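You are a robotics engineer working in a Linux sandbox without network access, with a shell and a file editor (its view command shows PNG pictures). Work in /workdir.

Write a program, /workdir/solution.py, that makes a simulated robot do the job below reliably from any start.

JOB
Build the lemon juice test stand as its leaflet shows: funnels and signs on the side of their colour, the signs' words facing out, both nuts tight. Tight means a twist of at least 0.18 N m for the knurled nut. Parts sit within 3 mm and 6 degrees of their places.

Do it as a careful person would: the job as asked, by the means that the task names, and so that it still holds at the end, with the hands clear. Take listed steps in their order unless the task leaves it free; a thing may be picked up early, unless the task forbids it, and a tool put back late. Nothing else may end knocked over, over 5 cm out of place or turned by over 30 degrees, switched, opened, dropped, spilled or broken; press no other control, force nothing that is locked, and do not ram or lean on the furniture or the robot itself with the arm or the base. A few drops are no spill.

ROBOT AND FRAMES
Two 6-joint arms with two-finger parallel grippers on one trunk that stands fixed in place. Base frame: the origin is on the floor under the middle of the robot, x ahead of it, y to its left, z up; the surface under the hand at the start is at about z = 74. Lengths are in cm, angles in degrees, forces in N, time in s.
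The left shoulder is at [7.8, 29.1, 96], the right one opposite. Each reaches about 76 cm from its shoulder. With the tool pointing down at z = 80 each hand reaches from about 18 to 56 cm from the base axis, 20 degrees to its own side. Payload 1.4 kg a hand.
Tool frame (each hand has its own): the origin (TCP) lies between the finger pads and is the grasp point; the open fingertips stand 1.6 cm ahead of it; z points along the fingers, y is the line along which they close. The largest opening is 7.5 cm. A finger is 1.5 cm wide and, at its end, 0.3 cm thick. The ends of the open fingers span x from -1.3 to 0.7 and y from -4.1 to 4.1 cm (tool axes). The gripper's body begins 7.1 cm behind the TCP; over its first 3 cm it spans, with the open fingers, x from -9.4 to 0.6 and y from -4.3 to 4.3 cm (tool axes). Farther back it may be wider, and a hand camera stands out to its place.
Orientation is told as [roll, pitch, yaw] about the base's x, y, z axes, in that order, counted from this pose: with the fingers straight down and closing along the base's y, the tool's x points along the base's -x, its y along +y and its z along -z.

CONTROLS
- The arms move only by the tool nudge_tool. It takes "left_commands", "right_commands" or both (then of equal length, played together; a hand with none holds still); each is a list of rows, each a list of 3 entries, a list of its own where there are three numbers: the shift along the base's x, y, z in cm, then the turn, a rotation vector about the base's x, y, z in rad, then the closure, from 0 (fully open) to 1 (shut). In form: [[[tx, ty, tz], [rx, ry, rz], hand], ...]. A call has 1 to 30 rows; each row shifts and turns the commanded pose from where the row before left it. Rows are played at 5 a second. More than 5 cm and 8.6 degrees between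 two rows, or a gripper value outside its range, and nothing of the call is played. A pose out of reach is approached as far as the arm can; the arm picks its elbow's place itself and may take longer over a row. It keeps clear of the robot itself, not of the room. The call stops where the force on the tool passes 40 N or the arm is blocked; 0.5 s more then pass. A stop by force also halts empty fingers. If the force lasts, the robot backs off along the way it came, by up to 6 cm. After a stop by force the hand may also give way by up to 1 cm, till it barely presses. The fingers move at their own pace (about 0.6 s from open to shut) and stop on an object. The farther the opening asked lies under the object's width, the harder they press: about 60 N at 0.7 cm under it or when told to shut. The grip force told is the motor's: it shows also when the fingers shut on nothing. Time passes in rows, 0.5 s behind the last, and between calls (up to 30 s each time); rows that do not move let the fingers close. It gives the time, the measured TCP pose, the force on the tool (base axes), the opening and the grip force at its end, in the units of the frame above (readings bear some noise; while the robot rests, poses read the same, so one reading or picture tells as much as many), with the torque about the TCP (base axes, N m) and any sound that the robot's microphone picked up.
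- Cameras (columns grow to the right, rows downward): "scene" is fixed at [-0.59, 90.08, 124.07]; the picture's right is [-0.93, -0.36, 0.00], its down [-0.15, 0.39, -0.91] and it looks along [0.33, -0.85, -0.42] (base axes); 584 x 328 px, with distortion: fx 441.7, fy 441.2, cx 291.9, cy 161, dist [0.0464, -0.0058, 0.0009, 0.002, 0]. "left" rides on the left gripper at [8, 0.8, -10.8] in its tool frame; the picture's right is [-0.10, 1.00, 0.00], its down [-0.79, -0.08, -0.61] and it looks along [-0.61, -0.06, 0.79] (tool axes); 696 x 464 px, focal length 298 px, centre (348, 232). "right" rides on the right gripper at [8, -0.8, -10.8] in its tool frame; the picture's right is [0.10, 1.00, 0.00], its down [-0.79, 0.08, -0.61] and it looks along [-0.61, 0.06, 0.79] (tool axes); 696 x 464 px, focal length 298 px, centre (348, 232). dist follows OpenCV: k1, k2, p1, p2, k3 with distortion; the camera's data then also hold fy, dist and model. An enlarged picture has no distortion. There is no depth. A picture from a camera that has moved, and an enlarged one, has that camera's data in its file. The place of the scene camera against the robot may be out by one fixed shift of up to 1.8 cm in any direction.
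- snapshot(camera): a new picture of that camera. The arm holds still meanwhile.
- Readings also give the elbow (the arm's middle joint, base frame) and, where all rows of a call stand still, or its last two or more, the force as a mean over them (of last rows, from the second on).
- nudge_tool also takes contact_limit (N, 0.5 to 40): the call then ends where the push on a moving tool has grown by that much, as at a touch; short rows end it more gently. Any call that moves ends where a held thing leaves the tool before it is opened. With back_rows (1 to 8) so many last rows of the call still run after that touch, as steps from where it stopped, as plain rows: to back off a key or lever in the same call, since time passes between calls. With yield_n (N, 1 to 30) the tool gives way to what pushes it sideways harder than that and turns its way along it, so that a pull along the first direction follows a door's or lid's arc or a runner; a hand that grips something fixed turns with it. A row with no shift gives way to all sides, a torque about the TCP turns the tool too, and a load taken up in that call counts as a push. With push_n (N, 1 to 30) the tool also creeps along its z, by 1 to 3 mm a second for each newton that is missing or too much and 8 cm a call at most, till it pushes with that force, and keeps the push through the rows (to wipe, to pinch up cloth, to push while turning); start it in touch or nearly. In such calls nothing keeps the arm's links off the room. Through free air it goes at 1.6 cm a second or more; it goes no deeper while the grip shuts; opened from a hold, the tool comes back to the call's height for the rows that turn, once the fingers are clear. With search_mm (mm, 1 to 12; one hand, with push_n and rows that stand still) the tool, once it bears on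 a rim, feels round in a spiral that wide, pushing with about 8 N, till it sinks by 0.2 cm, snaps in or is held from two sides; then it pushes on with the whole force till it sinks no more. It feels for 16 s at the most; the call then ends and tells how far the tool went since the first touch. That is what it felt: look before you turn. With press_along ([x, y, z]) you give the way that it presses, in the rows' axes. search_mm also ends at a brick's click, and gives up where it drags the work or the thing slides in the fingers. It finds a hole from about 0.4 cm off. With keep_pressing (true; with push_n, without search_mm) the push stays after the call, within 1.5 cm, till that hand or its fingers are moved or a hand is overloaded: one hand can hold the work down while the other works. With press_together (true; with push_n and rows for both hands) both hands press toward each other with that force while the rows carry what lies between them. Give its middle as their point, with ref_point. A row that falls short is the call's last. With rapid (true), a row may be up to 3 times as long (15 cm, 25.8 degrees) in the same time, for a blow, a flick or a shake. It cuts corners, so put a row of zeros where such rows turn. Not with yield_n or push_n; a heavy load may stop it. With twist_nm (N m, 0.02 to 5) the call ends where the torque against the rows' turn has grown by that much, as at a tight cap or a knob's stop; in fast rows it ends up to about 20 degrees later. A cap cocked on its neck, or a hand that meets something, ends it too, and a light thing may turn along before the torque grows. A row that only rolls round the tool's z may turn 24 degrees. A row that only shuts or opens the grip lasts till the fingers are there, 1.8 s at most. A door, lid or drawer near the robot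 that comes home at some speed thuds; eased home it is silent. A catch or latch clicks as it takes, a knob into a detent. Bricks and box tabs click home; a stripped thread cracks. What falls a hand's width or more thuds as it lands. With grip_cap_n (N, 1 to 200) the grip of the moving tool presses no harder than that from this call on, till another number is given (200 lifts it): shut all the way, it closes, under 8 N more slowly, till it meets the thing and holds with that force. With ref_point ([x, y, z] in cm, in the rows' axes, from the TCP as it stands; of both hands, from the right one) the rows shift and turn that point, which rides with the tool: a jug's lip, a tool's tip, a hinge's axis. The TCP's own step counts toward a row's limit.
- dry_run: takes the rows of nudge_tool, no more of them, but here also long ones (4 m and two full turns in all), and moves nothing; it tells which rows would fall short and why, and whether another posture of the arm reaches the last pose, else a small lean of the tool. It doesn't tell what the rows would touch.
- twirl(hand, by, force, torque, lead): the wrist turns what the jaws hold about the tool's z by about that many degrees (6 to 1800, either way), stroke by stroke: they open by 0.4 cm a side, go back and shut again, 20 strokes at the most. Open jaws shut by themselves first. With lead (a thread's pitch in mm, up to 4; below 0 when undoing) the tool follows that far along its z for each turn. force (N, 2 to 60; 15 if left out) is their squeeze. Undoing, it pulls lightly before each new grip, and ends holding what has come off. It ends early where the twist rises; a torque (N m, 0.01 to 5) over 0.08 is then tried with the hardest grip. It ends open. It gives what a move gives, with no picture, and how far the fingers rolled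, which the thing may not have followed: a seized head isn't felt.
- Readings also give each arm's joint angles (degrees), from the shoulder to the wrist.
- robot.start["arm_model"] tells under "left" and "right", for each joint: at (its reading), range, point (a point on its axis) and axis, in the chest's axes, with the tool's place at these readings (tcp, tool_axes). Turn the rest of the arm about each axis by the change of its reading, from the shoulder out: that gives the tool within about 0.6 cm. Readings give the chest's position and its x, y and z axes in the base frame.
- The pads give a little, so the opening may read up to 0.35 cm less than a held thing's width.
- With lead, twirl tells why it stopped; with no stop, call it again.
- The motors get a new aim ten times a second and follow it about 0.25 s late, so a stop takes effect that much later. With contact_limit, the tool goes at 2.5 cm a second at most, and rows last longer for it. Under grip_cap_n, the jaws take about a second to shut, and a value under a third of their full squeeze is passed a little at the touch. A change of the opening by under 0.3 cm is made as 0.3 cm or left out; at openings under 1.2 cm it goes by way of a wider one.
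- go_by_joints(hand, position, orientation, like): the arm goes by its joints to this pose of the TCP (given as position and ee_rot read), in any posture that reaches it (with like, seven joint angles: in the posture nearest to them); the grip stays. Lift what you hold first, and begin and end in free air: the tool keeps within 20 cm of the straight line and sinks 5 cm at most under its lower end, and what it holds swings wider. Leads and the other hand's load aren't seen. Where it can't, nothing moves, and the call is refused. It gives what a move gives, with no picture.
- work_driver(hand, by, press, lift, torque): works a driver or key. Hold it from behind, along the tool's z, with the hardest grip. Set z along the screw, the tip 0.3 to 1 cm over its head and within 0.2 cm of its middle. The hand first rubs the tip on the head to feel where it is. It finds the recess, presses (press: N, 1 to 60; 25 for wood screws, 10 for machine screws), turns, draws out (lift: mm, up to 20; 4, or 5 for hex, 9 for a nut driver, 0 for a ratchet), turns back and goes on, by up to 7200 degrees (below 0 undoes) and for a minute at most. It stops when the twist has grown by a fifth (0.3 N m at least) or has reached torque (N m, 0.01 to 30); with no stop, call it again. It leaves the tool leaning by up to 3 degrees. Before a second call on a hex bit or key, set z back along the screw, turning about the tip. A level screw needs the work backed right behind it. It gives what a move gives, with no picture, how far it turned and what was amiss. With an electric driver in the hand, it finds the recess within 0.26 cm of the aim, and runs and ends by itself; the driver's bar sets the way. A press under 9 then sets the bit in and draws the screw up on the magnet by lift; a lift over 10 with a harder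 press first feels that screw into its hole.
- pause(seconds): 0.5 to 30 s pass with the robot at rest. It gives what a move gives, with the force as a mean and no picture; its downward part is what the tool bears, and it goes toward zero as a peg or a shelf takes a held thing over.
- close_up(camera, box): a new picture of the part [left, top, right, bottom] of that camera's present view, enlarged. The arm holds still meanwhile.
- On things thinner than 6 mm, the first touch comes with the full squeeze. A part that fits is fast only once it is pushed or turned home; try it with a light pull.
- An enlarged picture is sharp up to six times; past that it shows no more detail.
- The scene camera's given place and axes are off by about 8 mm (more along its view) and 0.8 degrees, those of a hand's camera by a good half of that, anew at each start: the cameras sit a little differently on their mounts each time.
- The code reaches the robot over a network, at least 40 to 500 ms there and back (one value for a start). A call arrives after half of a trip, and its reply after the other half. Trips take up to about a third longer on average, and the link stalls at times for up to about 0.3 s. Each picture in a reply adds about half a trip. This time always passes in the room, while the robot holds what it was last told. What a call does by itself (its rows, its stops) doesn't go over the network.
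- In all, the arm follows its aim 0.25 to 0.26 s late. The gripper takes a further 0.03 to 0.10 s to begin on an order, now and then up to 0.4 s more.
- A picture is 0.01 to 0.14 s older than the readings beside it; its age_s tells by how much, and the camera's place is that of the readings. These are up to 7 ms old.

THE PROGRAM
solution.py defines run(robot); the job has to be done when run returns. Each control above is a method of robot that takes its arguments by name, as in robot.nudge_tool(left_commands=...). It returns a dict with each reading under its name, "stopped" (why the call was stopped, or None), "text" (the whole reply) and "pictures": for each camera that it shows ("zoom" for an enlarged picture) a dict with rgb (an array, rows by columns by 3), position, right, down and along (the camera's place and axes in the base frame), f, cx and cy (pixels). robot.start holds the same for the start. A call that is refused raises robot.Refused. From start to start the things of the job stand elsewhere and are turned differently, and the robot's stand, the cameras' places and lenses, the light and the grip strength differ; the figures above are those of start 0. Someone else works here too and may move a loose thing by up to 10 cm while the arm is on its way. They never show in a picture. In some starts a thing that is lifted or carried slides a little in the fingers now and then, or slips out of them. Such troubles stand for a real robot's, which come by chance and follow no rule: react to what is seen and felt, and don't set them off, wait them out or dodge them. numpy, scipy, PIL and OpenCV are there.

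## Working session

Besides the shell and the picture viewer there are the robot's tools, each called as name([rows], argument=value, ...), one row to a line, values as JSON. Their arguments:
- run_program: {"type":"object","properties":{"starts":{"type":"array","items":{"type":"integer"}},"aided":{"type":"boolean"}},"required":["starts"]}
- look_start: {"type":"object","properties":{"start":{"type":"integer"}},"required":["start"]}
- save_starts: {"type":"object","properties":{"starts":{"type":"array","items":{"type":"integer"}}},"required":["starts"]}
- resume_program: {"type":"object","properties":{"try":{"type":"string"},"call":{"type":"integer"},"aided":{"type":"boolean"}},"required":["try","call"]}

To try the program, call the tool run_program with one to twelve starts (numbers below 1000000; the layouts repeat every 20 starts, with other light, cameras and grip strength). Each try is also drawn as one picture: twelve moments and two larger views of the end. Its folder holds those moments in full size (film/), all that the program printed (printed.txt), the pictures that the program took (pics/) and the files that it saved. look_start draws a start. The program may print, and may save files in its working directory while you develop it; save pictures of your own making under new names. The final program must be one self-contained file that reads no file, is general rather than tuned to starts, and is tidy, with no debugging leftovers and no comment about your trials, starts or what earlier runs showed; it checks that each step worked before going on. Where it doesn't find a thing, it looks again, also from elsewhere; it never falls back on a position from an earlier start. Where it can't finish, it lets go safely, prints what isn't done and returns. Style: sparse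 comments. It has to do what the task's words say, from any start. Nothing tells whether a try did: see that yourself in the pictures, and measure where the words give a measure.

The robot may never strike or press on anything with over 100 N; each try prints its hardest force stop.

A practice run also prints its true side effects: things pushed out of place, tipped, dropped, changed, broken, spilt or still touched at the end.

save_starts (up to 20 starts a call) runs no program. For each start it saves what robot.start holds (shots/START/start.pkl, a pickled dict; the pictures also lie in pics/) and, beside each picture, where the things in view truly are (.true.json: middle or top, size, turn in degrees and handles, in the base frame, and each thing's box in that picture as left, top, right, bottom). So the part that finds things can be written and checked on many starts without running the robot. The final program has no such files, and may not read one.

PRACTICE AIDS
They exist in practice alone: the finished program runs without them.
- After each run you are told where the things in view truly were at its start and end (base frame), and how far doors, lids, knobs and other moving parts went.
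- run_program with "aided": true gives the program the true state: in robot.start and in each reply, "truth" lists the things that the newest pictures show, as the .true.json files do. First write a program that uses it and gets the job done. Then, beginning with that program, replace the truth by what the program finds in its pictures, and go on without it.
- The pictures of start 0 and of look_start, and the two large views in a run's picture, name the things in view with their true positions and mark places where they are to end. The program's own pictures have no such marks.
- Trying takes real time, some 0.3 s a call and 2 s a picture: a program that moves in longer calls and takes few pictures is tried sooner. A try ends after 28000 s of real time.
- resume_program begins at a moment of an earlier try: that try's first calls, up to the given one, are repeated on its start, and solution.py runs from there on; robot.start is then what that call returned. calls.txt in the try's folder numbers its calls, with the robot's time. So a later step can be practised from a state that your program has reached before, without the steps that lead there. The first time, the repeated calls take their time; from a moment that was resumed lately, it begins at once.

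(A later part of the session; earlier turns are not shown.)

```bash
cd /workdir && ls && ls runs | tail -30 && wc -l src/*.py && tail -40 runs/050_start135/say.txt
```

```text
dev
kin0.py
lay.py
mk.py
mont.py
pics
plot.py
runs
shots
show.py
solution.py
src
start0
v
048_start113
048_start115
048_start116
048_start117
048_start118
048_start119
049_start120
049_start121
049_start122
049_start123
049_start124
049_start125
049_start126
049_start127
049_start128
049_start129
049_start130
049_start131
050_start132
050_start133
050_start134
050_start135
050_start136
050_start137
050_start138
050_start139
050_start143
050_start145
050_start153
050_start155
   162 src/a_geom.py
   320 src/b_arm.py
   215 src/c_shapes.py
   182 src/d_vision.py
   150 src/e_room.py
   104 src/f_calib.py
   289 src/g_find.py
   309 src/h_plan.py
    87 src/i_survey.py
   455 src/j_hands.py
   277 src/k_job.py
  2550 total
    see blue funnel 0.0 0.0 0 [0. 0. 0. 0. 0. 0.]
    see blue funnel 0.0 0.0 0 [0. 0. 0. 0. 0. 0.]
    see blue funnel 0.73 0.71 48 [ 0.1  -0.11 -0.09 -0.19 -0.12 -0.  ]
    TURN blue funnel [-0.] 0.4
    see sieve 0.75 0.66 121 [ 0.15  0.13  0.06  0.27  0.17 -1.39]
    see sieve 0.72 0.67 123 [ 0.01  0.09 -0.02  0.1   0.2   0.18]
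    see sieve 0.61 0.54 68 [ 0.05  0.03  0.02  0.01 -0.06 -7.93]
    TURN sieve [-1.4   0.18 -7.93] 0.8
    see cone 0.72 0.52 136 [ 0.12  0.02  0.09 -0.02  0.1  -0.49]
    CHECK cone False 0.72 0.52 136 48
    see red sign 0.91 0.86 69 [ 0.2   0.17 -0.35 -0.06 -0.02  0.12]
    CHECK red sign True 0.91 0.86 69 42
    see blue sign 0.96 0.95 69 [ 0.14  0.03 -0.08  0.05  0.   -1.47]
    CHECK blue sign True 0.96 0.95 69 43
    see sieve 0.88 0.76 66 [ 0.18 -0.03  0.04 -0.19 -0.05  0.07]
    CHECK sieve False 0.88 0.76 66 33
    see sieve 0.72 0.67 123 [ 0.02  0.09 -0.02  0.09  0.19  0.11]
    CHECK sieve True 0.72 0.67 123 43
    see nut 0.8 0.77 85 [ 0.08  0.21 -0.02 -0.01  0.1   0.  ]
    CHECK nut True 0.8 0.77 85 39
    see glass 0.53 0.43 118 [-0.43 -0.03  0.1  -0.04  0.07 -0.  ]
    CHECK glass True 0.53 0.43 118 47
    see glass 0.52 0.49 108 [ 0.08 -0.12  0.06 -0.15  0.06  0.  ]
    CHECK glass True 0.52 0.49 108 47
Traceback (most recent call last):
  File "solution.py", line 2544, in run
    build(room)
    ~~~~~^^^^^^
  File "solution.py", line 2519, in build
    fill(room, seat)
    ~~~~^^^^^^^^^^^^
  File "solution.py", line 2480, in fill
    if step_on(room, part, goals, seat):
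       ~~~~~~~^^^^^^^^^^^^^^^^^^^^^^^^^
  File "solution.py", line 2390, in step_on
    steps = Planner(room, part, goals).steps()
  File "solution.py", line 1681, in steps
    raise NoWay(f"no grasp gets the {self.part.name} to its place")
<run_path>.NoWay: no grasp gets the sieve to its place
```

```bash
cd /workdir && tail -50 runs/050_start153/say.txt; ls runs/050_start153/*.pkl runs/050_start135/*.pkl
```

```text
      like 0.0 -0.0 0.0 [63.16 -1.92 75.5 ] 0
    see sieve 0.74 0.67 101 [-0.    0.    0.   -0.15 -0.06  1.05]
      like 0.13 -1.32 1.15 [63.16 -1.91 90.94] 172
    see sieve 0.71 0.61 446 [-0.09 -0.02  0.7   0.42 -0.02 -3.17]
      like 0.15 -0.93 1.08 [63.07 -1.93 91.64] 9
    see sieve 0.0 0.0 0 [0. 0. 0. 0. 0. 0.]
      like 0.0 -0.0 0.0 [63.16 -1.92 75.5 ] 180
    see sieve 0.0 0.0 0 [0. 0. 0. 0. 0. 0.]
      like 0.0 -0.0 0.0 [63.16 -1.92 75.5 ] 0
    found again sieve 1.24 [63.16 -1.92 90.94] 172
    see red funnel 0.76 0.75 31 [-0.02  0.   -0.03  0.11 -0.04 -0.  ]
    see red funnel 0.68 0.66 71 [-0.02  0.01 -0.3   0.17 -0.38  0.14]
    see red funnel 0.65 0.5 49 [ 0.33 -0.   -0.03  0.1  -0.23  0.02]
    TURN red funnel [-0.    0.14  0.02] 0.6
    see blue funnel 0.8 0.72 34 [-0.11 -0.11 -0.13  0.03 -0.01 -0.01]
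    see blue funnel 0.64 0.51 81 [-0.13 -0.26 -0.22 -0.04 -0.31  0.02]
    see blue funnel 0.56 0.46 76 [ 0.05 -0.22 -0.02  0.15 -0.05  0.02]
    TURN blue funnel [-0.01  0.02  0.02] 4.3
    see sieve 0.73 0.6 68 [-0.04 -0.11  0.02  0.1   0.    0.33]
    see sieve 0.55 0.47 84 [-0.16 -0.16 -0.23  0.01 -0.04 -2.64]
    see sieve 0.69 0.61 89 [ 0.23 -0.1   0.01  0.09  0.34 -0.21]
    TURN sieve [ 0.33 -2.64 -0.21] 0.6
    see cone 0.79 0.67 148 [ 0.29  0.31 -0.21  0.09  0.19  1.78]
    CHECK cone False 0.79 0.67 148 39
    see sieve 0.54 0.46 86 [-0.18 -0.17 -0.23  0.01 -0.05 -2.62]
    CHECK sieve True 0.54 0.46 86 30
    see nut 0.61 0.52 85 [ 0.34 -0.05  0.14  0.    0.13  0.  ]
    CHECK nut True 0.61 0.52 85 28
    see nut 0.66 0.63 94 [-0.04 -0.04  0.03 -0.03 -0.01 -0.  ]
    CHECK nut True 0.66 0.63 94 29
    see glass 0.53 0.44 132 [-0.28  0.05  0.07  0.12 -0.08  0.  ]
    CHECK glass True 0.53 0.44 132 34
    see glass 0.57 0.5 136 [-0.48  0.16  0.02  0.14 -0.11  0.  ]
    CHECK glass True 0.57 0.5 136 37
Traceback (most recent call last):
  File "solution.py", line 2544, in run
    build(room)
    ~~~~~^^^^^^
  File "solution.py", line 2519, in build
    fill(room, seat)
    ~~~~^^^^^^^^^^^^
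  File "solution.py", line 2480, in fill
    if step_on(room, part, goals, seat):
       ~~~~~~~^^^^^^^^^^^^^^^^^^^^^^^^^
  File "solution.py", line 2390, in step_on
    steps = Planner(room, part, goals).steps()
  File "solution.py", line 1681, in steps
    raise NoWay(f"no grasp gets the {self.part.name} to its place")
<run_path>.NoWay: no grasp gets the sieve to its place

runs/050_start135/ck_0046_survey.pkl
runs/050_start135/ck_0106_sign1.pkl
runs/050_start135/ck_0134_sign-1.pkl
runs/050_start135/ck_0170_glass1.pkl
runs/050_start135/ck_0203_glass-1.pkl
runs/050_start135/ck_0257_post1.pkl
runs/050_start135/ck_0301_post-1.pkl
runs/050_start135/ck_0336_bridge0.pkl
runs/050_start135/ck_0622_nut1.pkl
runs/050_start135/ck_0826_nut-1.pkl
runs/050_start135/ck_0879_funnel1.pkl
runs/050_start135/ck_0932_funnel-1.pkl
runs/050_start135/ck_0978_sieve1.pkl
runs/050_start135/fits.pkl
runs/050_start135/log.pkl
runs/050_start153/ck_0046_survey.pkl
runs/050_start153/ck_0107_sign1.pkl
runs/050_start153/ck_0216_sign-1.pkl
runs/050_start153/ck_0250_glass1.pkl
runs/050_start153/ck_0283_glass-1.pkl
runs/050_start153/ck_0319_post1.pkl
runs/050_start153/ck_0379_post-1.pkl
runs/050_start153/ck_0456_bridge0.pkl
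runs/050_start153/ck_0669_nut1.pkl
runs/050_start153/ck_1007_nut-1.pkl
runs/050_start153/ck_1037_funnel1.pkl
runs/050_start153/ck_1065_funnel-1.pkl
runs/050_start153/ck_1111_sieve1.pkl
runs/050_start153/fits.pkl
runs/050_start153/log.pkl
```

```bash
cd /workdir && cat src/h_plan.py
```

```text
# ---------------------------------------------------------------- choosing grasps

TILTS = (-30, -15, 0, 7, 14, 21, 28, 35, 42, 49, 56, 63)
BACK_OFF, STAND_OFF = 4.0, 9.0
AIR = (shift(*np.transpose([(31, 0, 101), (37, 0, 105)]))[:, None] @ np.block([
    [Rotation.random(2500, random_state=0).as_matrix(), np.zeros((2500, 3, 1))],
    [np.zeros((2500, 1, 3)), np.ones((2500, 1, 1))]])).reshape(-1, 4, 4)


class Grasp:
    """A tool pose in a part's frame, the opening to come with, and the width between the pads."""

    def __init__(self, pose, opening, width, cost=0.0):
        self.pose, self.opening, self.width, self.cost = pose, opening, width, cost


def pinch(x, y, tips, depth, heading, tilt):
    """The tool pose with the fingertips down at the height tips, and their last stretch centred on x, y."""
    face = grid(np.arange(-3, 0.61, 0.05), [0], np.arange(-1, 1.61, 0.05))
    face = apply(pointing(0, tilt), face[face[:, 0] >= finger_back(face[:, 2])])
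    low = face[:, 2].min()
    ahead = face[face[:, 2] < low + depth, 0].mean() if tilt else 0.0
    return standing(x, y, tips, heading) @ shift(-ahead, 0, -low) @ pointing(0, tilt)


def make_grasps():
    def family(places, tips, depth, opening, width, cost=0.0, tilts=TILTS, best=None):
        level = {tilt: pinch(0, 0, tips, depth, 0, tilt) for tilt in tilts}
        return [Grasp(standing(x, y, 0, heading) @ level[tilt], opening, width, cost + (best is not None) * max(0, (best or 0) - tilt) / 10)
                for x, y, heading in places for tilt in tilts]

    def centred(step, first=0):
        return [(0, 0, heading) for heading in range(first, 360, step)]

    rim = [(4.08 * np.sin(np.radians(a)), -4.08 * np.cos(np.radians(a)), a + side)
           for a in range(45, 316, 15) for side in (0, 180)]
    along = [(x, 0, heading) for x in (-1.6, 0, 1.6) for heading in (0, 180)]
    by_foot = [Grasp(shift(z=4.6) @ turn(Y, 180) @ g.pose, g.opening, g.width)
               for g in family(along, 3.1, 1.5, 2.2, 0.4, tilts=(0, 21, 42, 49, 63))]
    return dict(
        sign=family(centred(180, 90), 2.3, 1.8, 7.5, 5.6) + family(centred(180), 2.7, 1.8, 2.2, 0.4, 1.5) + by_foot,
        glass=family(centred(15), 4.8, 1.8, 6.4, 4.3) + family(centred(15), 6.3, 1.3, 6.4, 4.35, 2.0, (56, 63, 67)),
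        post=family(centred(90), 7.5, 1.8, 3.8, 1.8),
        bridge=family(centred(180, 90), 0.3, 0.9, 7.5, 6.9, tilts=TILTS[2:]),
        nut=family(centred(15), 0.3, 1.2, 4.4, 2.55),
        funnel=family(rim, 4.55, 0.8, 2.2, 0.45, 1.0, TILTS[1:]) + family([(0, -5.8, 90)], 4.0, 1.4, 3.2, 1.4, 0, TILTS[4:], 35)
        + family([(0, -5.8, 270)], 4.0, 1.4, 3.2, 1.4, 0.5, TILTS[2:8], 35),
        sieve=family(centred(90), 1.6, 1.4, 3.2, 1.36),
        cone=family(centred(30, 15), 1.15, 1.0, 6.6, 4.65))


def make_pinch_lines():
    """Ways to pinch a part that lies anyhow: a frame whose y is the line of closing, the width, how far the tips may pass it."""
    def across(z, width, reach, step=15, first=0):
        return [(standing(0, 0, z, heading), width, reach) for heading in range(first, 360, step)]

    def by_faces(places, width, reach):
        return [(place @ turn(X, way), width, reach) for place in places for way in (-90, 90)]

    return dict(
        sign=across(2.3, 5.6, 0.9, 180, 90) + across(2.3, 0.4, 0.6, 180),
        glass=across(3.6, 4.1, 1.0),
        post=across(6.2, 1.8, 0.9, 90),
        bridge=across(0.6, 5.6, 0.9, 180) + by_faces(shift(0, [-1.5, 1.5], 0.6), 1.2, 0.9),
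        nut=across(0.9, 2.5, 0.7),
        funnel=across(0.9, 3.66, 0.8),
        sieve=across(2.4, 1.36, 0.6, 90) + by_faces(turn(Z, np.arange(0, 360, 15)) @ shift(3.3, 0, 0.65), 1.3, 0.8),
        cone=across(1.3, 4.7, 0.9))


def make_peeks(face):
    """Poses, in a part's frame, for an empty hand whose camera is to look along the z of one of its faces."""
    mount, found = nominal_mount(0), []
    for heading, slant, roll in itertools.product(range(0, 360, 45), (10, 28), range(0, 360, 45)):
        camera = face @ turn(Z, heading) @ turn(X, slant) @ turn(Z, roll) @ shift(z=-18) @ turn(X, -22)
        found.append(Grasp(camera @ inv(mount), FULL_OPENING, FULL_OPENING))
    return found


GRASPS, PINCH_LINES = make_grasps(), make_pinch_lines()
PEEKS = dict(cone=make_peeks(np.eye(4)), sign=make_peeks(shift(z=2.3) @ turn(X, -90)))


def rescue_grasps(part):
    """Grasps from above for a part that has fallen over."""
    found = []
    for line, width, reach in PINCH_LINES[part.kind]:
        T = part.pose @ line
        closing = T[:3, 1].copy()
        level = np.cross(closing, [0, 0, 1]) + [1e-6, 0, 0]
        T[:3, :3] = np.column_stack([level, closing, np.cross(level, closing)]) / [norm(level), 1, norm(level)]
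        reach = min(reach, T[2, 3] - TABLE - abs(closing[2]) * (width / 2 + 1) - 0.12)
        balls = hand_balls(0, width + 0.8)
        for tilt in TILTS if reach > 0 else ():
            pose = inv(part.pose) @ T @ pinch(0, 0, -reach, 2 * reach, 0, tilt)
            gaps = [solid.distance(apply(pose, balls[:, :3])) - balls[:, 3] for solid in part.shape.solids]
            if np.min(gaps) > 0.1:
                found.append(Grasp(pose, min(width + 2, FULL_OPENING), width, 1 + 4 * abs(closing[2])))
    return found


def effort(arm, tools, moves, easy_tilt=50):
    """How awkward these tool poses are, with the moves (lift, back) that go with them; inf where out of reach."""
    q = arm.joints(tools)
    room = leeway(q)
    able = room > 1
    for lift, back in moves:
        room[able] = np.minimum(room[able], leeway(arm.joints(shift(z=lift) @ tools[able] @ shift(z=-back))))
    tilt = 180 - lean_of(tools)
    cost = 4 / np.maximum(room, 1) + (tilt / easy_tilt) ** 2 + (q[..., 4] / 60) ** 2 + (q[..., 5] / 150) ** 2 + (q[..., 0] / 90) ** 4
    cost += (np.maximum(56 - q[..., 2], 0) / 12) ** 2
    return np.where(room > 1.5, cost, np.inf)


def alike(tools, tool):
    return (norm(tools[..., :3, 3] - tool[:3, 3]) < 3) & ((tools[..., :3, :3] * tool[:3, :3]).sum((-1, -2)) > 2.95)


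def passing_costs(givers, takers):
    """For each pair of grasps the cost of handing over from one to the other; inf where the hands would touch."""
    def gaps(holding, coming):
        balls = np.array([np.vstack([hand_balls(0, g.opening) - [0, 0, back, 0, 0] for back in (0, 1.5, 4, STAND_OFF)]
                                    + [hand_balls(0, g.width)]) for g in coming])
        points = apply(np.array([g.pose for g in coming]), balls[..., :3])
        sizes = balls[..., 3] + 1.0 * (1 - balls[..., 4])
        return np.array([np.min([solid.distance(apply(inv(T), points)) - sizes
                                 for solid, T in hand_solids(g.pose, g.width) + [(CAMERA, g.pose)]], (0, 2)) for g in holding])

    gap = np.minimum(gaps(givers, takers), gaps(takers, givers).T)
    facing = np.array([g.pose[:3, 2] for g in givers]) @ np.array([g.pose[:3, 2] for g in takers]).T
    return np.where(gap > 0.45, 5 + facing + 0.7 / np.maximum(gap, 0.1), np.inf)


def meeting(room, part, arm, grasp, offers):
    """A pose in the air at which one arm holds the part and the other has one of the offered poses at it."""
    poses, moves = AIR @ shift(z=-part.shape.height / 2), [(0, STAND_OFF)]
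    cost = effort(arm, poses @ grasp.pose, moves, 120)
    poses, cost = poses[np.isfinite(cost)], cost[np.isfinite(cost)]
    cost = cost[:, None] + effort(arm.mate, poses[:, None] @ np.array([g.pose for g in offers]), moves, 120)
    for hand, tool in part.setbacks:
        tools = poses[:, None] @ (grasp.pose if hand is arm else np.array([g.pose for g in offers]))
        cost += 3 * alike(tools, tool)
    for n, k in zip(*np.unravel_index(np.argsort(cost, axis=None)[:min(40, np.isfinite(cost).sum())], cost.shape)):
        gap, balls = 4, []
        for hand, g in ((arm, grasp), (arm.mate, offers[k])):
            q = hand.joints(poses[n] @ g.pose @ shift(z=[0, -STAND_OFF]))
            gap = min(gap, room.clearance(hand, q, g.opening, without=[part]).min())
            balls.append(room.balls(hand, q[:1], g.opening))
        (a, size_a), (b, size_b) = balls
        apart, links = norm(a[0, :, None] - b[0]) - size_a[:, None] - size_b, len(LINK_SIZES)
        if gap > TRAVEL_GAP and min(apart[:links].min(), apart[:, :links].min()) > 3:
            return poses[n], offers[k]
    return None


class Planner:
    """Seeks the easiest way to take a part to one of the goals, by way of the table or the other hand if need be.

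    A hold is an arm with a grasp; cost rates each hold at each pose: the part's own, the goals and the stops."""

    def __init__(self, room, part, goals):
        self.room, self.part, self.holder = room, part, room.holder(part)
        self.grasps = list(GRASPS[part.kind])
        if self.holder:
            self.grasps.append(Grasp(inv(self.holder.load[1]), self.holder.grasp.opening, self.holder.grasp.width))
        elif lean_of(part.pose) > 6:
            self.grasps += rescue_grasps(part)
        self.held, self.own = np.array([g.pose for g in self.grasps]), np.array([g.cost for g in self.grasps])
        self.moves, self.checked, self.meetings = [(lift_for(part), 0), (0, BACK_OFF)], set(), {}
        self.poses, self.first_stop = np.array([part.pose, *goals]), 1 + len(goals)
        self.poses[0, 2, 3] += max(TABLE - corners_of(part)[:, 2].min(), 0)
        self.cost = self.rate(self.poses)
        self.passing = np.full((2, len(self.grasps), len(self.grasps)), np.inf)

    def rate(self, poses):
        tools = poses[:, None] @ self.held
        cost = np.stack([effort(arm, tools, self.moves) + self.own / 2 for arm in self.room.arms], 1)
        for arm, tool in self.part.setbacks:
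            cost[:, self.room.arms.index(arm)] += 3 * alike(tools, tool)
        return cost

    def cheapest(self, changes):
        """The best series of steps (how, pose's index, arm, grasp), each but the last leading to a new hold."""
        cost, count = self.cost, len(self.grasps)
        have = cost[0].copy()
        if self.holder:
            have[:] = np.inf
            have[self.room.arms.index(self.holder), -1] = 0
        trails = {hold: [] if self.holder else [("pick", 0, *hold)] for hold in np.ndindex(have.shape)}
        best = np.inf, []
        for left in range(changes, -1, -1):
            total = have + cost[1:self.first_stop]
            n, a, g = np.unravel_index(total.argmin(), total.shape)
            if total[n, a, g] < best[0]:
                best = total[n, a, g], trails[a, g] + [("seat", n + 1, a, g)]
            if not left:
                return best
            put = (have + cost).reshape(len(cost), -1)
            put[:self.first_stop] = np.inf
            by_table, by_air = put.min(1)[:, None, None] + cost + 3, (have[:, :, None] + self.passing)[::-1]
            further = {}
            for a, g in trails:
                n, giver = by_table[:, a, g].argmin(), by_air[a, :, g].argmin()
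                if by_table[n, a, g] < by_air[a, giver, g]:
                    before = divmod(put[n].argmin(), count)
                    further[a, g] = trails[before] + [("table", n, *before), ("pick", n, a, g)]
                else:
                    further[a, g] = trails[1 - a, giver] + [("air", giver, a, g)]
            have, trails = np.minimum(by_table.min(0), by_air.min(1)), further
            have[:, len(GRASPS[self.part.kind]):] = np.inf

    def holds_up(self, how, n, a, g):
        """Strikes what would touch something in this step; tells if there was nothing new to check."""
        arm = self.room.arms[a]
        if how == "air":
            if (n, a, g) not in self.meetings:
                self.meetings[n, a, g] = meeting(self.room, self.part, arm.mate, self.grasps[n], [self.grasps[g]])
            if self.meetings[n, a, g] is None:
                self.passing[1 - a, n, g] = np.inf
            return self.meetings[n, a, g] is not None
        if (n, a) in self.checked:
            return True
        self.checked.add((n, a))
        height = DEPTH[self.part.kind] + 0.3 if 0 < n < self.first_stop else self.part.shape.height / 2
        cameras, others = (self.poses[n] @ self.held @ arm.mount)[:, :3, 3], self.room.solids([self.part])
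        for spot in apply(self.poses[n], ring(1.5, height, 4)):
            self.cost[n, a] += ~Eye(shift(*spot)).sees(cameras, others)
        least = self.part.margin * np.where(np.arange(len(self.grasps)) < len(GRASPS[self.part.kind]), 1, 0.6)
        for opening in {grasp.opening for grasp in self.grasps}:
            for lift, back in [(0, 0)] + self.moves:
                which = np.flatnonzero(np.isfinite(self.cost[n, a]) & [grasp.opening == opening for grasp in self.grasps])
                if len(which):
                    q = arm.joints(shift(z=lift) @ self.poses[n] @ self.held[which] @ shift(z=-back))
                    self.cost[n, a, which[self.room.clearance(arm, q, opening, without=[self.part]) < least[which]]] = np.inf
        return False

    def search(self, changes):
        while True:
            total, steps = self.cheapest(changes)
            if all([self.holds_up(*step) for step in steps]):
                return total, steps

    def steps(self):
        """A list of (how, arm, grasp, the part's pose)."""
        if self.part.kind == "nut":
            self.cost[1:] += (180 - lean_of(self.poses[1:, None] @ self.held))[:, None] / 4
        total, steps = self.search(0)
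        stops = free_poses(self.room, self.part) if total > 5 and self.part.kind != "sign" else []
        if stops:
            self.poses, self.cost = np.vstack([self.poses, stops]), np.vstack([self.cost, self.rate(np.array(stops))])
            total, steps = self.search(2)
        standard = len(GRASPS[self.part.kind])
        usable = [standard] if self.holder else np.flatnonzero(np.isfinite(self.cost[0]).any(0))
        for givers in (usable, np.arange(standard)):
            if total > (8 if self.part.kind == "sign" or givers is usable else 100) and len(givers):
                self.passing[:, givers, :standard] = passing_costs([self.grasps[g] for g in givers], self.grasps[:standard])
                total, steps = self.search(4)
        if not steps:
            raise NoWay(f"no grasp gets the {self.part.name} to its place")
        self.total = total #dev
        return [(how, self.room.arms[a], self.grasps[g], self.meetings[n, a, g][0] if how == "air" else self.poses[n])
                for how, n, a, g in steps]


def within_grasp(room, part, poses):
    """Those of the poses from which a hand could take the part."""
    found = []
    for pose in poses:
        planner = Planner(room, Part(part.kind, pose), [])
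        planner.part.margin = 1.0
        for a in range(2):
            planner.holds_up("pick", 0, a, 0)
        if np.isfinite(planner.cost).any():
            found.append(pose)
    return found


def lift_for(part):
    return dict(sign=3.0, post=3.6).get(part.kind, max(2.5, DEPTH[part.kind] + 1.4))


def turned(pose, period, step=15):
    return [pose @ turn(Z, angle) for angle in np.arange(0, 360, period or step)]


def free_poses(room, part, margin=2.2, keep_out=(), count=14):
    """Free places on the table for a part, well spread, in many headings."""
    front, _, right, left = room.table
    places = grid(np.arange(max(front, 22), 60, 1.5), np.arange(right, left, 1.5), [TABLE])
    yaws = np.arange(0, 360, 15) + yaw_of(part.pose)
    long = part.kind == "bridge"
    outline = grid(np.arange(-14, 15, 2), (-2.8, 0, 2.8), [0]) if long else ring(part.shape.radius, 0, 12)
    outline = np.vstack([outline, np.zeros(3)])
    poses = standing(*places.T[:, :, None], yaws[:12] if long else yaws[:1]).reshape(-1, 4, 4)
    points = apply(poses, outline)
    gap = np.minimum(points[..., 0] - front + 1.0, np.minimum(points[..., 1] - right, left - points[..., 1]) - 3).min(1)
    for solid, T in room.solids([part]) + room.fixtures + list(keep_out):
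        points[..., 2] = np.clip(apply(T, solid.corners)[:, 2].mean(), TABLE, TABLE + 5)
        gap = np.minimum(gap, solid.gap(T, points, 5).min(1))
        poses, points, gap = poses[gap > margin], points[gap > margin], gap[gap > margin]
    worth = gap - 0.15 * np.abs(poses[:, 0, 3] - 35) - 0.06 * np.abs(poses[:, 1, 3])
    found = []
    while len(found) < count * (4 if long else 1) and np.isfinite(worth).any():
        found.append(poses[worth.argmax()])
        d = step_to(found[-1], poses)
        worth[(norm(d[:, :2]) < 6) & (np.abs(d[:, 5]) < 20)] = -np.inf
    return [T for pose in found for T in turned(pose, 180 * long)]
```

```bash
cd /workdir && cat src/k_job.py
```

```text
# ---------------------------------------------------------------- the job

class Seat:
    """A place in the stand: on top of its supports, at an offset in the first one's frame."""

    def __init__(self, room, kind, side):
        self.room, self.kind, self.side = room, kind, side
        self.colour = ("red" if side > 0 else "blue") if kind in ("sign", "funnel") else kind
        self.name = kind + {1: " on the red side", 0: "", -1: " on the blue side"}[side]
        self.part, self.done = None, False

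    def below(self, kind, side=None):
        return next(s.part for s in self.room.seats if s.kind == kind and side in (None, s.side))

    def above(self):
        """The filled seat that is stacked on this one."""
        kind = dict(funnel="sieve", sieve="cone").get(self.kind)
        return next((s for s in self.room.seats if (s.kind, s.side) == (kind, self.side) and s.part), None)

    @property
    def support(self):
        if self.kind in ("nut", "funnel"):
            return self.below("bridge")
        if self.kind in ("sieve", "cone"):
            return self.below("funnel" if self.kind == "sieve" else "sieve", self.side)
        return self.room.parts[0]

    def pose(self):
        slab, T, s = self.room.parts[0].pose, self.support.pose, self.side
        if self.kind in ("nut", "funnel"):
            T = T @ turn(Z, 180 * (abs(yaw_of(inv(slab) @ T)) > 90))
        x, y, rim = dict(
            sign=(SLOT_X, SLOT_Y, SLAB_TOP), glass=(RING_X, ROW_Y, SLAB_TOP), post=(SOCKET_X, ROW_Y, SLAB_TOP),
            bridge=(0, ROW_Y, SLAB_TOP - DEPTH["post"] + POST_TOP), nut=(SOCKET_X, 0, POST_TOP - POST_WOOD),
            funnel=(RING_X, 0, BRIDGE_TOP), sieve=(0, 0, FUNNEL_TOP), cone=(0, 0, 3.2))[self.kind]
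        T = T @ shift(s * x, y, rim - DEPTH[self.kind])
        return standing(*T[:3, 3], yaw_of(slab)) if self.kind == "sieve" else T

    def askew(self, part):
        return abs(wrap(yaw_of(inv(self.pose()) @ part.pose), part.shape.period)) if part.shape.period else 0

    def takes(self, part):
        miss, low = inv(self.pose()) @ part.pose, -0.45 - THREAD * (self.kind == "nut")
        return part.keyed and norm(miss[:2, 3]) < 0.7 and low < miss[2, 3] < 0.45 and self.askew(part) < 4.5 and lean_of(miss) < 6


def make_seats(room):
    return [Seat(room, kind, side) for kind in ("sign", "glass", "post", "bridge", "nut", "funnel", "sieve", "cone")
            for side in ((0,) if kind == "bridge" else (1, -1))]


def next_seat(room):
    return next((seat for seat in room.seats if not seat.done), None)


def see_turn(room, seat, views):
    """Notes how far a funnel, a sieve or a cone has turned in its seat, if the views agree; a cone takes its sieve along."""
    part = seat.part
    fits = [fit_resting(room, part, [view], 0.3, DOUBT.get(part.kind, 8), vertical=0.25) for view in views]
    turns = [wrap(yaw_of(inv(part.pose) @ fit.pose), 30 if part.kind == "cone" else part.shape.period) for fit in fits if fit.good]
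    say('    TURN', part.name, np.array(turns), round(seat.askew(part), 1)) #dev
    if len(turns) > 1 and np.ptp(turns) < 4:
        for turning in (part, seat.support) if part.kind == "cone" else (part,):
            turning.pose = turning.pose @ turn(Z, np.median(turns))


def check_stand(room, views):
    """Follows the slab if it has moved, seeks each part that the views should show but don't, and reopens spoilt seats."""
    slab, strays = room.parts[0], []
    sightings = [fit.pose for fit in map(slab_in, views) if fit]
    if sightings and all(norm(step_to(slab.pose, T) * [1, 1, 0, 0, 0, 0.25]) > 1 for T in sightings):
        move = standing(*sightings[0][:2, 3], slab.pose[2, 3], yaw_of(sightings[0])) @ inv(slab.pose)
        for part in [p for p in room.parts if p.done or p is slab]:
            part.pose = move @ part.pose
    stacked = [seat for seat in room.seats if seat.part and seat.kind in ("funnel", "sieve", "cone")]
    for seat in stacked:
        if seat.kind != "sieve" or not seat.above():
            see_turn(room, seat, views)
    for part in [p for p in room.parts[1:] if views and p.kind != "rack" and not room.holder(p)]:
        others = in_the_way(room, part)
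        view, = best_views(views, part.shape, part.pose, others, 1)
        if share_seen(view, part.shape, part.pose, others) > 0.6 and norm(part.pose[:3, 3] - view.eye) < 55:
            fit = fit_resting(room, part, [view], 0.4, DOUBT.get(part.kind, 2), vertical=0.25)
            say('    CHECK', part.name, part.done, round(fit.match, 2), round(fit.weakest, 2), fit.count, round(norm(part.pose[:3, 3] - view.eye))) #dev
            if fit.match < 0.2:
                with contextlib.suppress(Lost):
                    find_again(room, part)
                    strays.append(part)
    for seat in room.seats[::-1]:
        if seat.part and (not seat.takes(seat.part) if seat.part in strays else seat in stacked and seat.askew(seat.part) > 5):
            reopen(room, seat)


def reopen(room, seat):
    """Gives up a seat, after taking off what is stacked on its part."""
    say('    REOPEN', seat.name, step_to(seat.pose(), seat.part.pose)) #dev
    above = seat.above()
    if above:
        rider = above.part
        reopen(room, above)
        rider.keyed = rider.kind != "cone"
        put_aside(room, rider)
    if seat.part:
        seat.part.done, seat.part, seat.done = False, None, False


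def recover(room, arm, part, guesses):
    """Draws the hand back from where a part has gone astray, and finds it and all that it has moved."""
    with contextlib.suppress(Trouble):
        arm.line(arm.tool @ shift(z=-BACK_OFF))
    check_stand(room, find_again(room, part, *guesses))


def step_on(room, part, goals, seat=None):
    """Takes the next step toward one of the goals, in a seat or on the table; tells if the part is there."""
    empty_hands(room, part)
    steps = Planner(room, part, goals).steps()
    (how, arm, grasp, pose), origin = steps[0], part.pose
    say(room.robot.t, len(room.robot.log), part.name, [(h, a.name, round(180 - lean_of(g.pose)), T[:2, 3]) for h, a, g, T in steps]) #dev
    try:
        if how == "pick":
            pick(room, arm, part, grasp)
        elif seat and not part.keyed:
            show_to_mate(room, room.holder(part))
            return False
        elif how == "air":
            hand_over(room, part, arm, grasp, pose)
        elif how == "table" or not seat:
            set_down(room, arm, pose)
        else:
            insert(room, arm, seat, pose)
            let_go(room, arm, pose)
            say('    result', step_to(seat.pose(), part.pose), seat.takes(part)); truth(part.kind) #dev
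            return seat.takes(part)
        return how == "seat"
    except Trouble as trouble:
        say('    TROUBLE', trouble) #dev
        part.setbacks.append((arm, pose @ grasp.pose))
        with contextlib.suppress(Trouble):
            if isinstance(trouble, Astray):
                recover(room, arm, part, [origin, pose])
                return bool(seat) and seat.takes(part)
            if isinstance(trouble, Amiss):
                part.keyed = part.keyed and part.kind != "cone"
                check_stand(room, look_round(room, seat.support, seat.pose()[:3, 3], closely=seat.kind in ("sieve", "cone")))
        return False


def put_aside(room, part, places=None):
    places = free_poses(room, part) if places is None else places
    if not (places and any(step_on(room, part, places) for _ in range(10))):
        raise NoWay(f"there is no place for the {part.name}")


def empty_hands(room, but=None):
    for arm in room.arms:
        if arm.load and arm.load[0] is not but and not room.holder(but):
            put_aside(room, arm.load[0])


def make_way(room, part, goals):
    """Moves aside the nearest loose part that keeps the hands from this one; tells if there was one."""
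    parts = room.parts
    loose = [p for p in parts if p is not part and not p.done and p.kind not in ("slab", "rack", "sign")]
    loose.sort(key=lambda p: norm(p.pose[:2, 3] - part.pose[:2, 3]))
    for count, other in enumerate(loose[:4]):
        with contextlib.suppress(NoWay):
            try:
                room.parts = [p for p in parts if p not in loose[:count + 1]]
                Planner(room, part, goals).steps()
            finally:
                room.parts = parts
            put_aside(room, other, free_poses(room, other, keep_out=[(drum((20, 0), (20, 9)), upright(part.pose))]))
            return True
    return False


def look_ahead(room):
    """Moves aside, while there is room for it, each part that the growing stand would keep the hands from."""
    future = copy.copy(room)
    future.parts, future.seats = [p for p in room.parts if p.kind in ("slab", "rack")], make_seats(future)
    for seat in future.seats:
        for part in room.parts:
            if part.kind == seat.kind not in ("sign", "post") and seat.side < 1 and not within_grasp(future, part, [part.pose]):
                say('AHEAD', part.name, part.pose[:2, 3]) #dev
                with contextlib.suppress(NoWay):
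                    put_aside(room, part, within_grasp(future, part, free_poses(room, part)[::1 if part.kind == "bridge" else 5]))
        seat.part = Part(seat.kind, seat.pose())
        future.parts.append(seat.part)


def find_missing(room):
    listed = collections.Counter((part.kind, part.colour) for part in room.parts)
    for kind, colour in (collections.Counter((seat.kind, seat.colour) for seat in room.seats) - listed).elements():
        part = Part(kind, standing(45, 0), None if colour == kind else colour)
        find_again(room, part)
        room.parts.append(part)


def fill(room, seat):
    """Puts a part in the seat, unless an earlier seat turns out to be empty."""
    free = [p for p in room.parts if (p.kind, p.colour) == (seat.kind, seat.colour) and not p.done]
    part = min(free, key=lambda p: (not room.holder(p), norm(p.pose[:2, 3] - seat.pose()[:2, 3])))
    for _ in range(24):
        goals = turned(seat.pose(), 30 if part.kind == "cone" and not part.keyed else part.shape.period)
        try:
            if step_on(room, part, goals, seat):
                part.done, seat.part = True, part
        except NoWay:
            if not make_way(room, part, goals):
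                if part.margin < 0.5:
                    raise
                part.margin = 0.4
        if seat.part or seat is not next_seat(room):
            return
    raise Trouble(f"the {part.name} could not be put in its place")


def fasten(room, seat):
    empty_hands(room)
    try:
        screw_on(room, seat)
        seat.done = True
    except Trouble as trouble:
        say('    TROUBLE', trouble) #dev
        for arm in room.arms:
            arm.grip(NUT_OPENING)
        with contextlib.suppress(Trouble):
            find_again(room, seat.part)
        if not seat.takes(seat.part):
            reopen(room, seat)


def build(room):
    """Fills the seats in their order and looks the stand over, till nothing is left to do."""
    for _ in range(len(room.seats) + 14):
        seat = next_seat(room)
        if not seat:
            bridge = room.seats[0].below("bridge")
            with contextlib.suppress(Trouble):
                check_stand(room, look_round(room, bridge, bridge.pose[:3, 3]))
            if not next_seat(room):
                return
            continue
        if not seat.part:
            fill(room, seat)
        if seat.part and seat.kind == "nut":
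            fasten(room, seat)
        else:
            seat.done = bool(seat.part)
        checkpoint(room, f'{seat.kind}{seat.side}') #dev


def withdraw(room):
    """Sets down whatever is still held and draws both hands back."""
        empty_hands(room)
    for arm in room.arms + room.arms[:1]:
            room.park(arm)


def run(robot):
    room = Room(robot)
    room.seats = make_seats(room)
    try:
        survey(room)
        find_missing(room)
        checkpoint(room, 'survey') #dev
        look_ahead(room)
        build(room)
    except Exception as trouble:
        say(traceback.format_exc()) #dev
        print(f"Stopped: {trouble}.")
    withdraw(room)
    left = [seat.name for seat in room.seats if not seat.done]
    print("Not done: " + ", ".join(left) if left else "The stand is built.")
```

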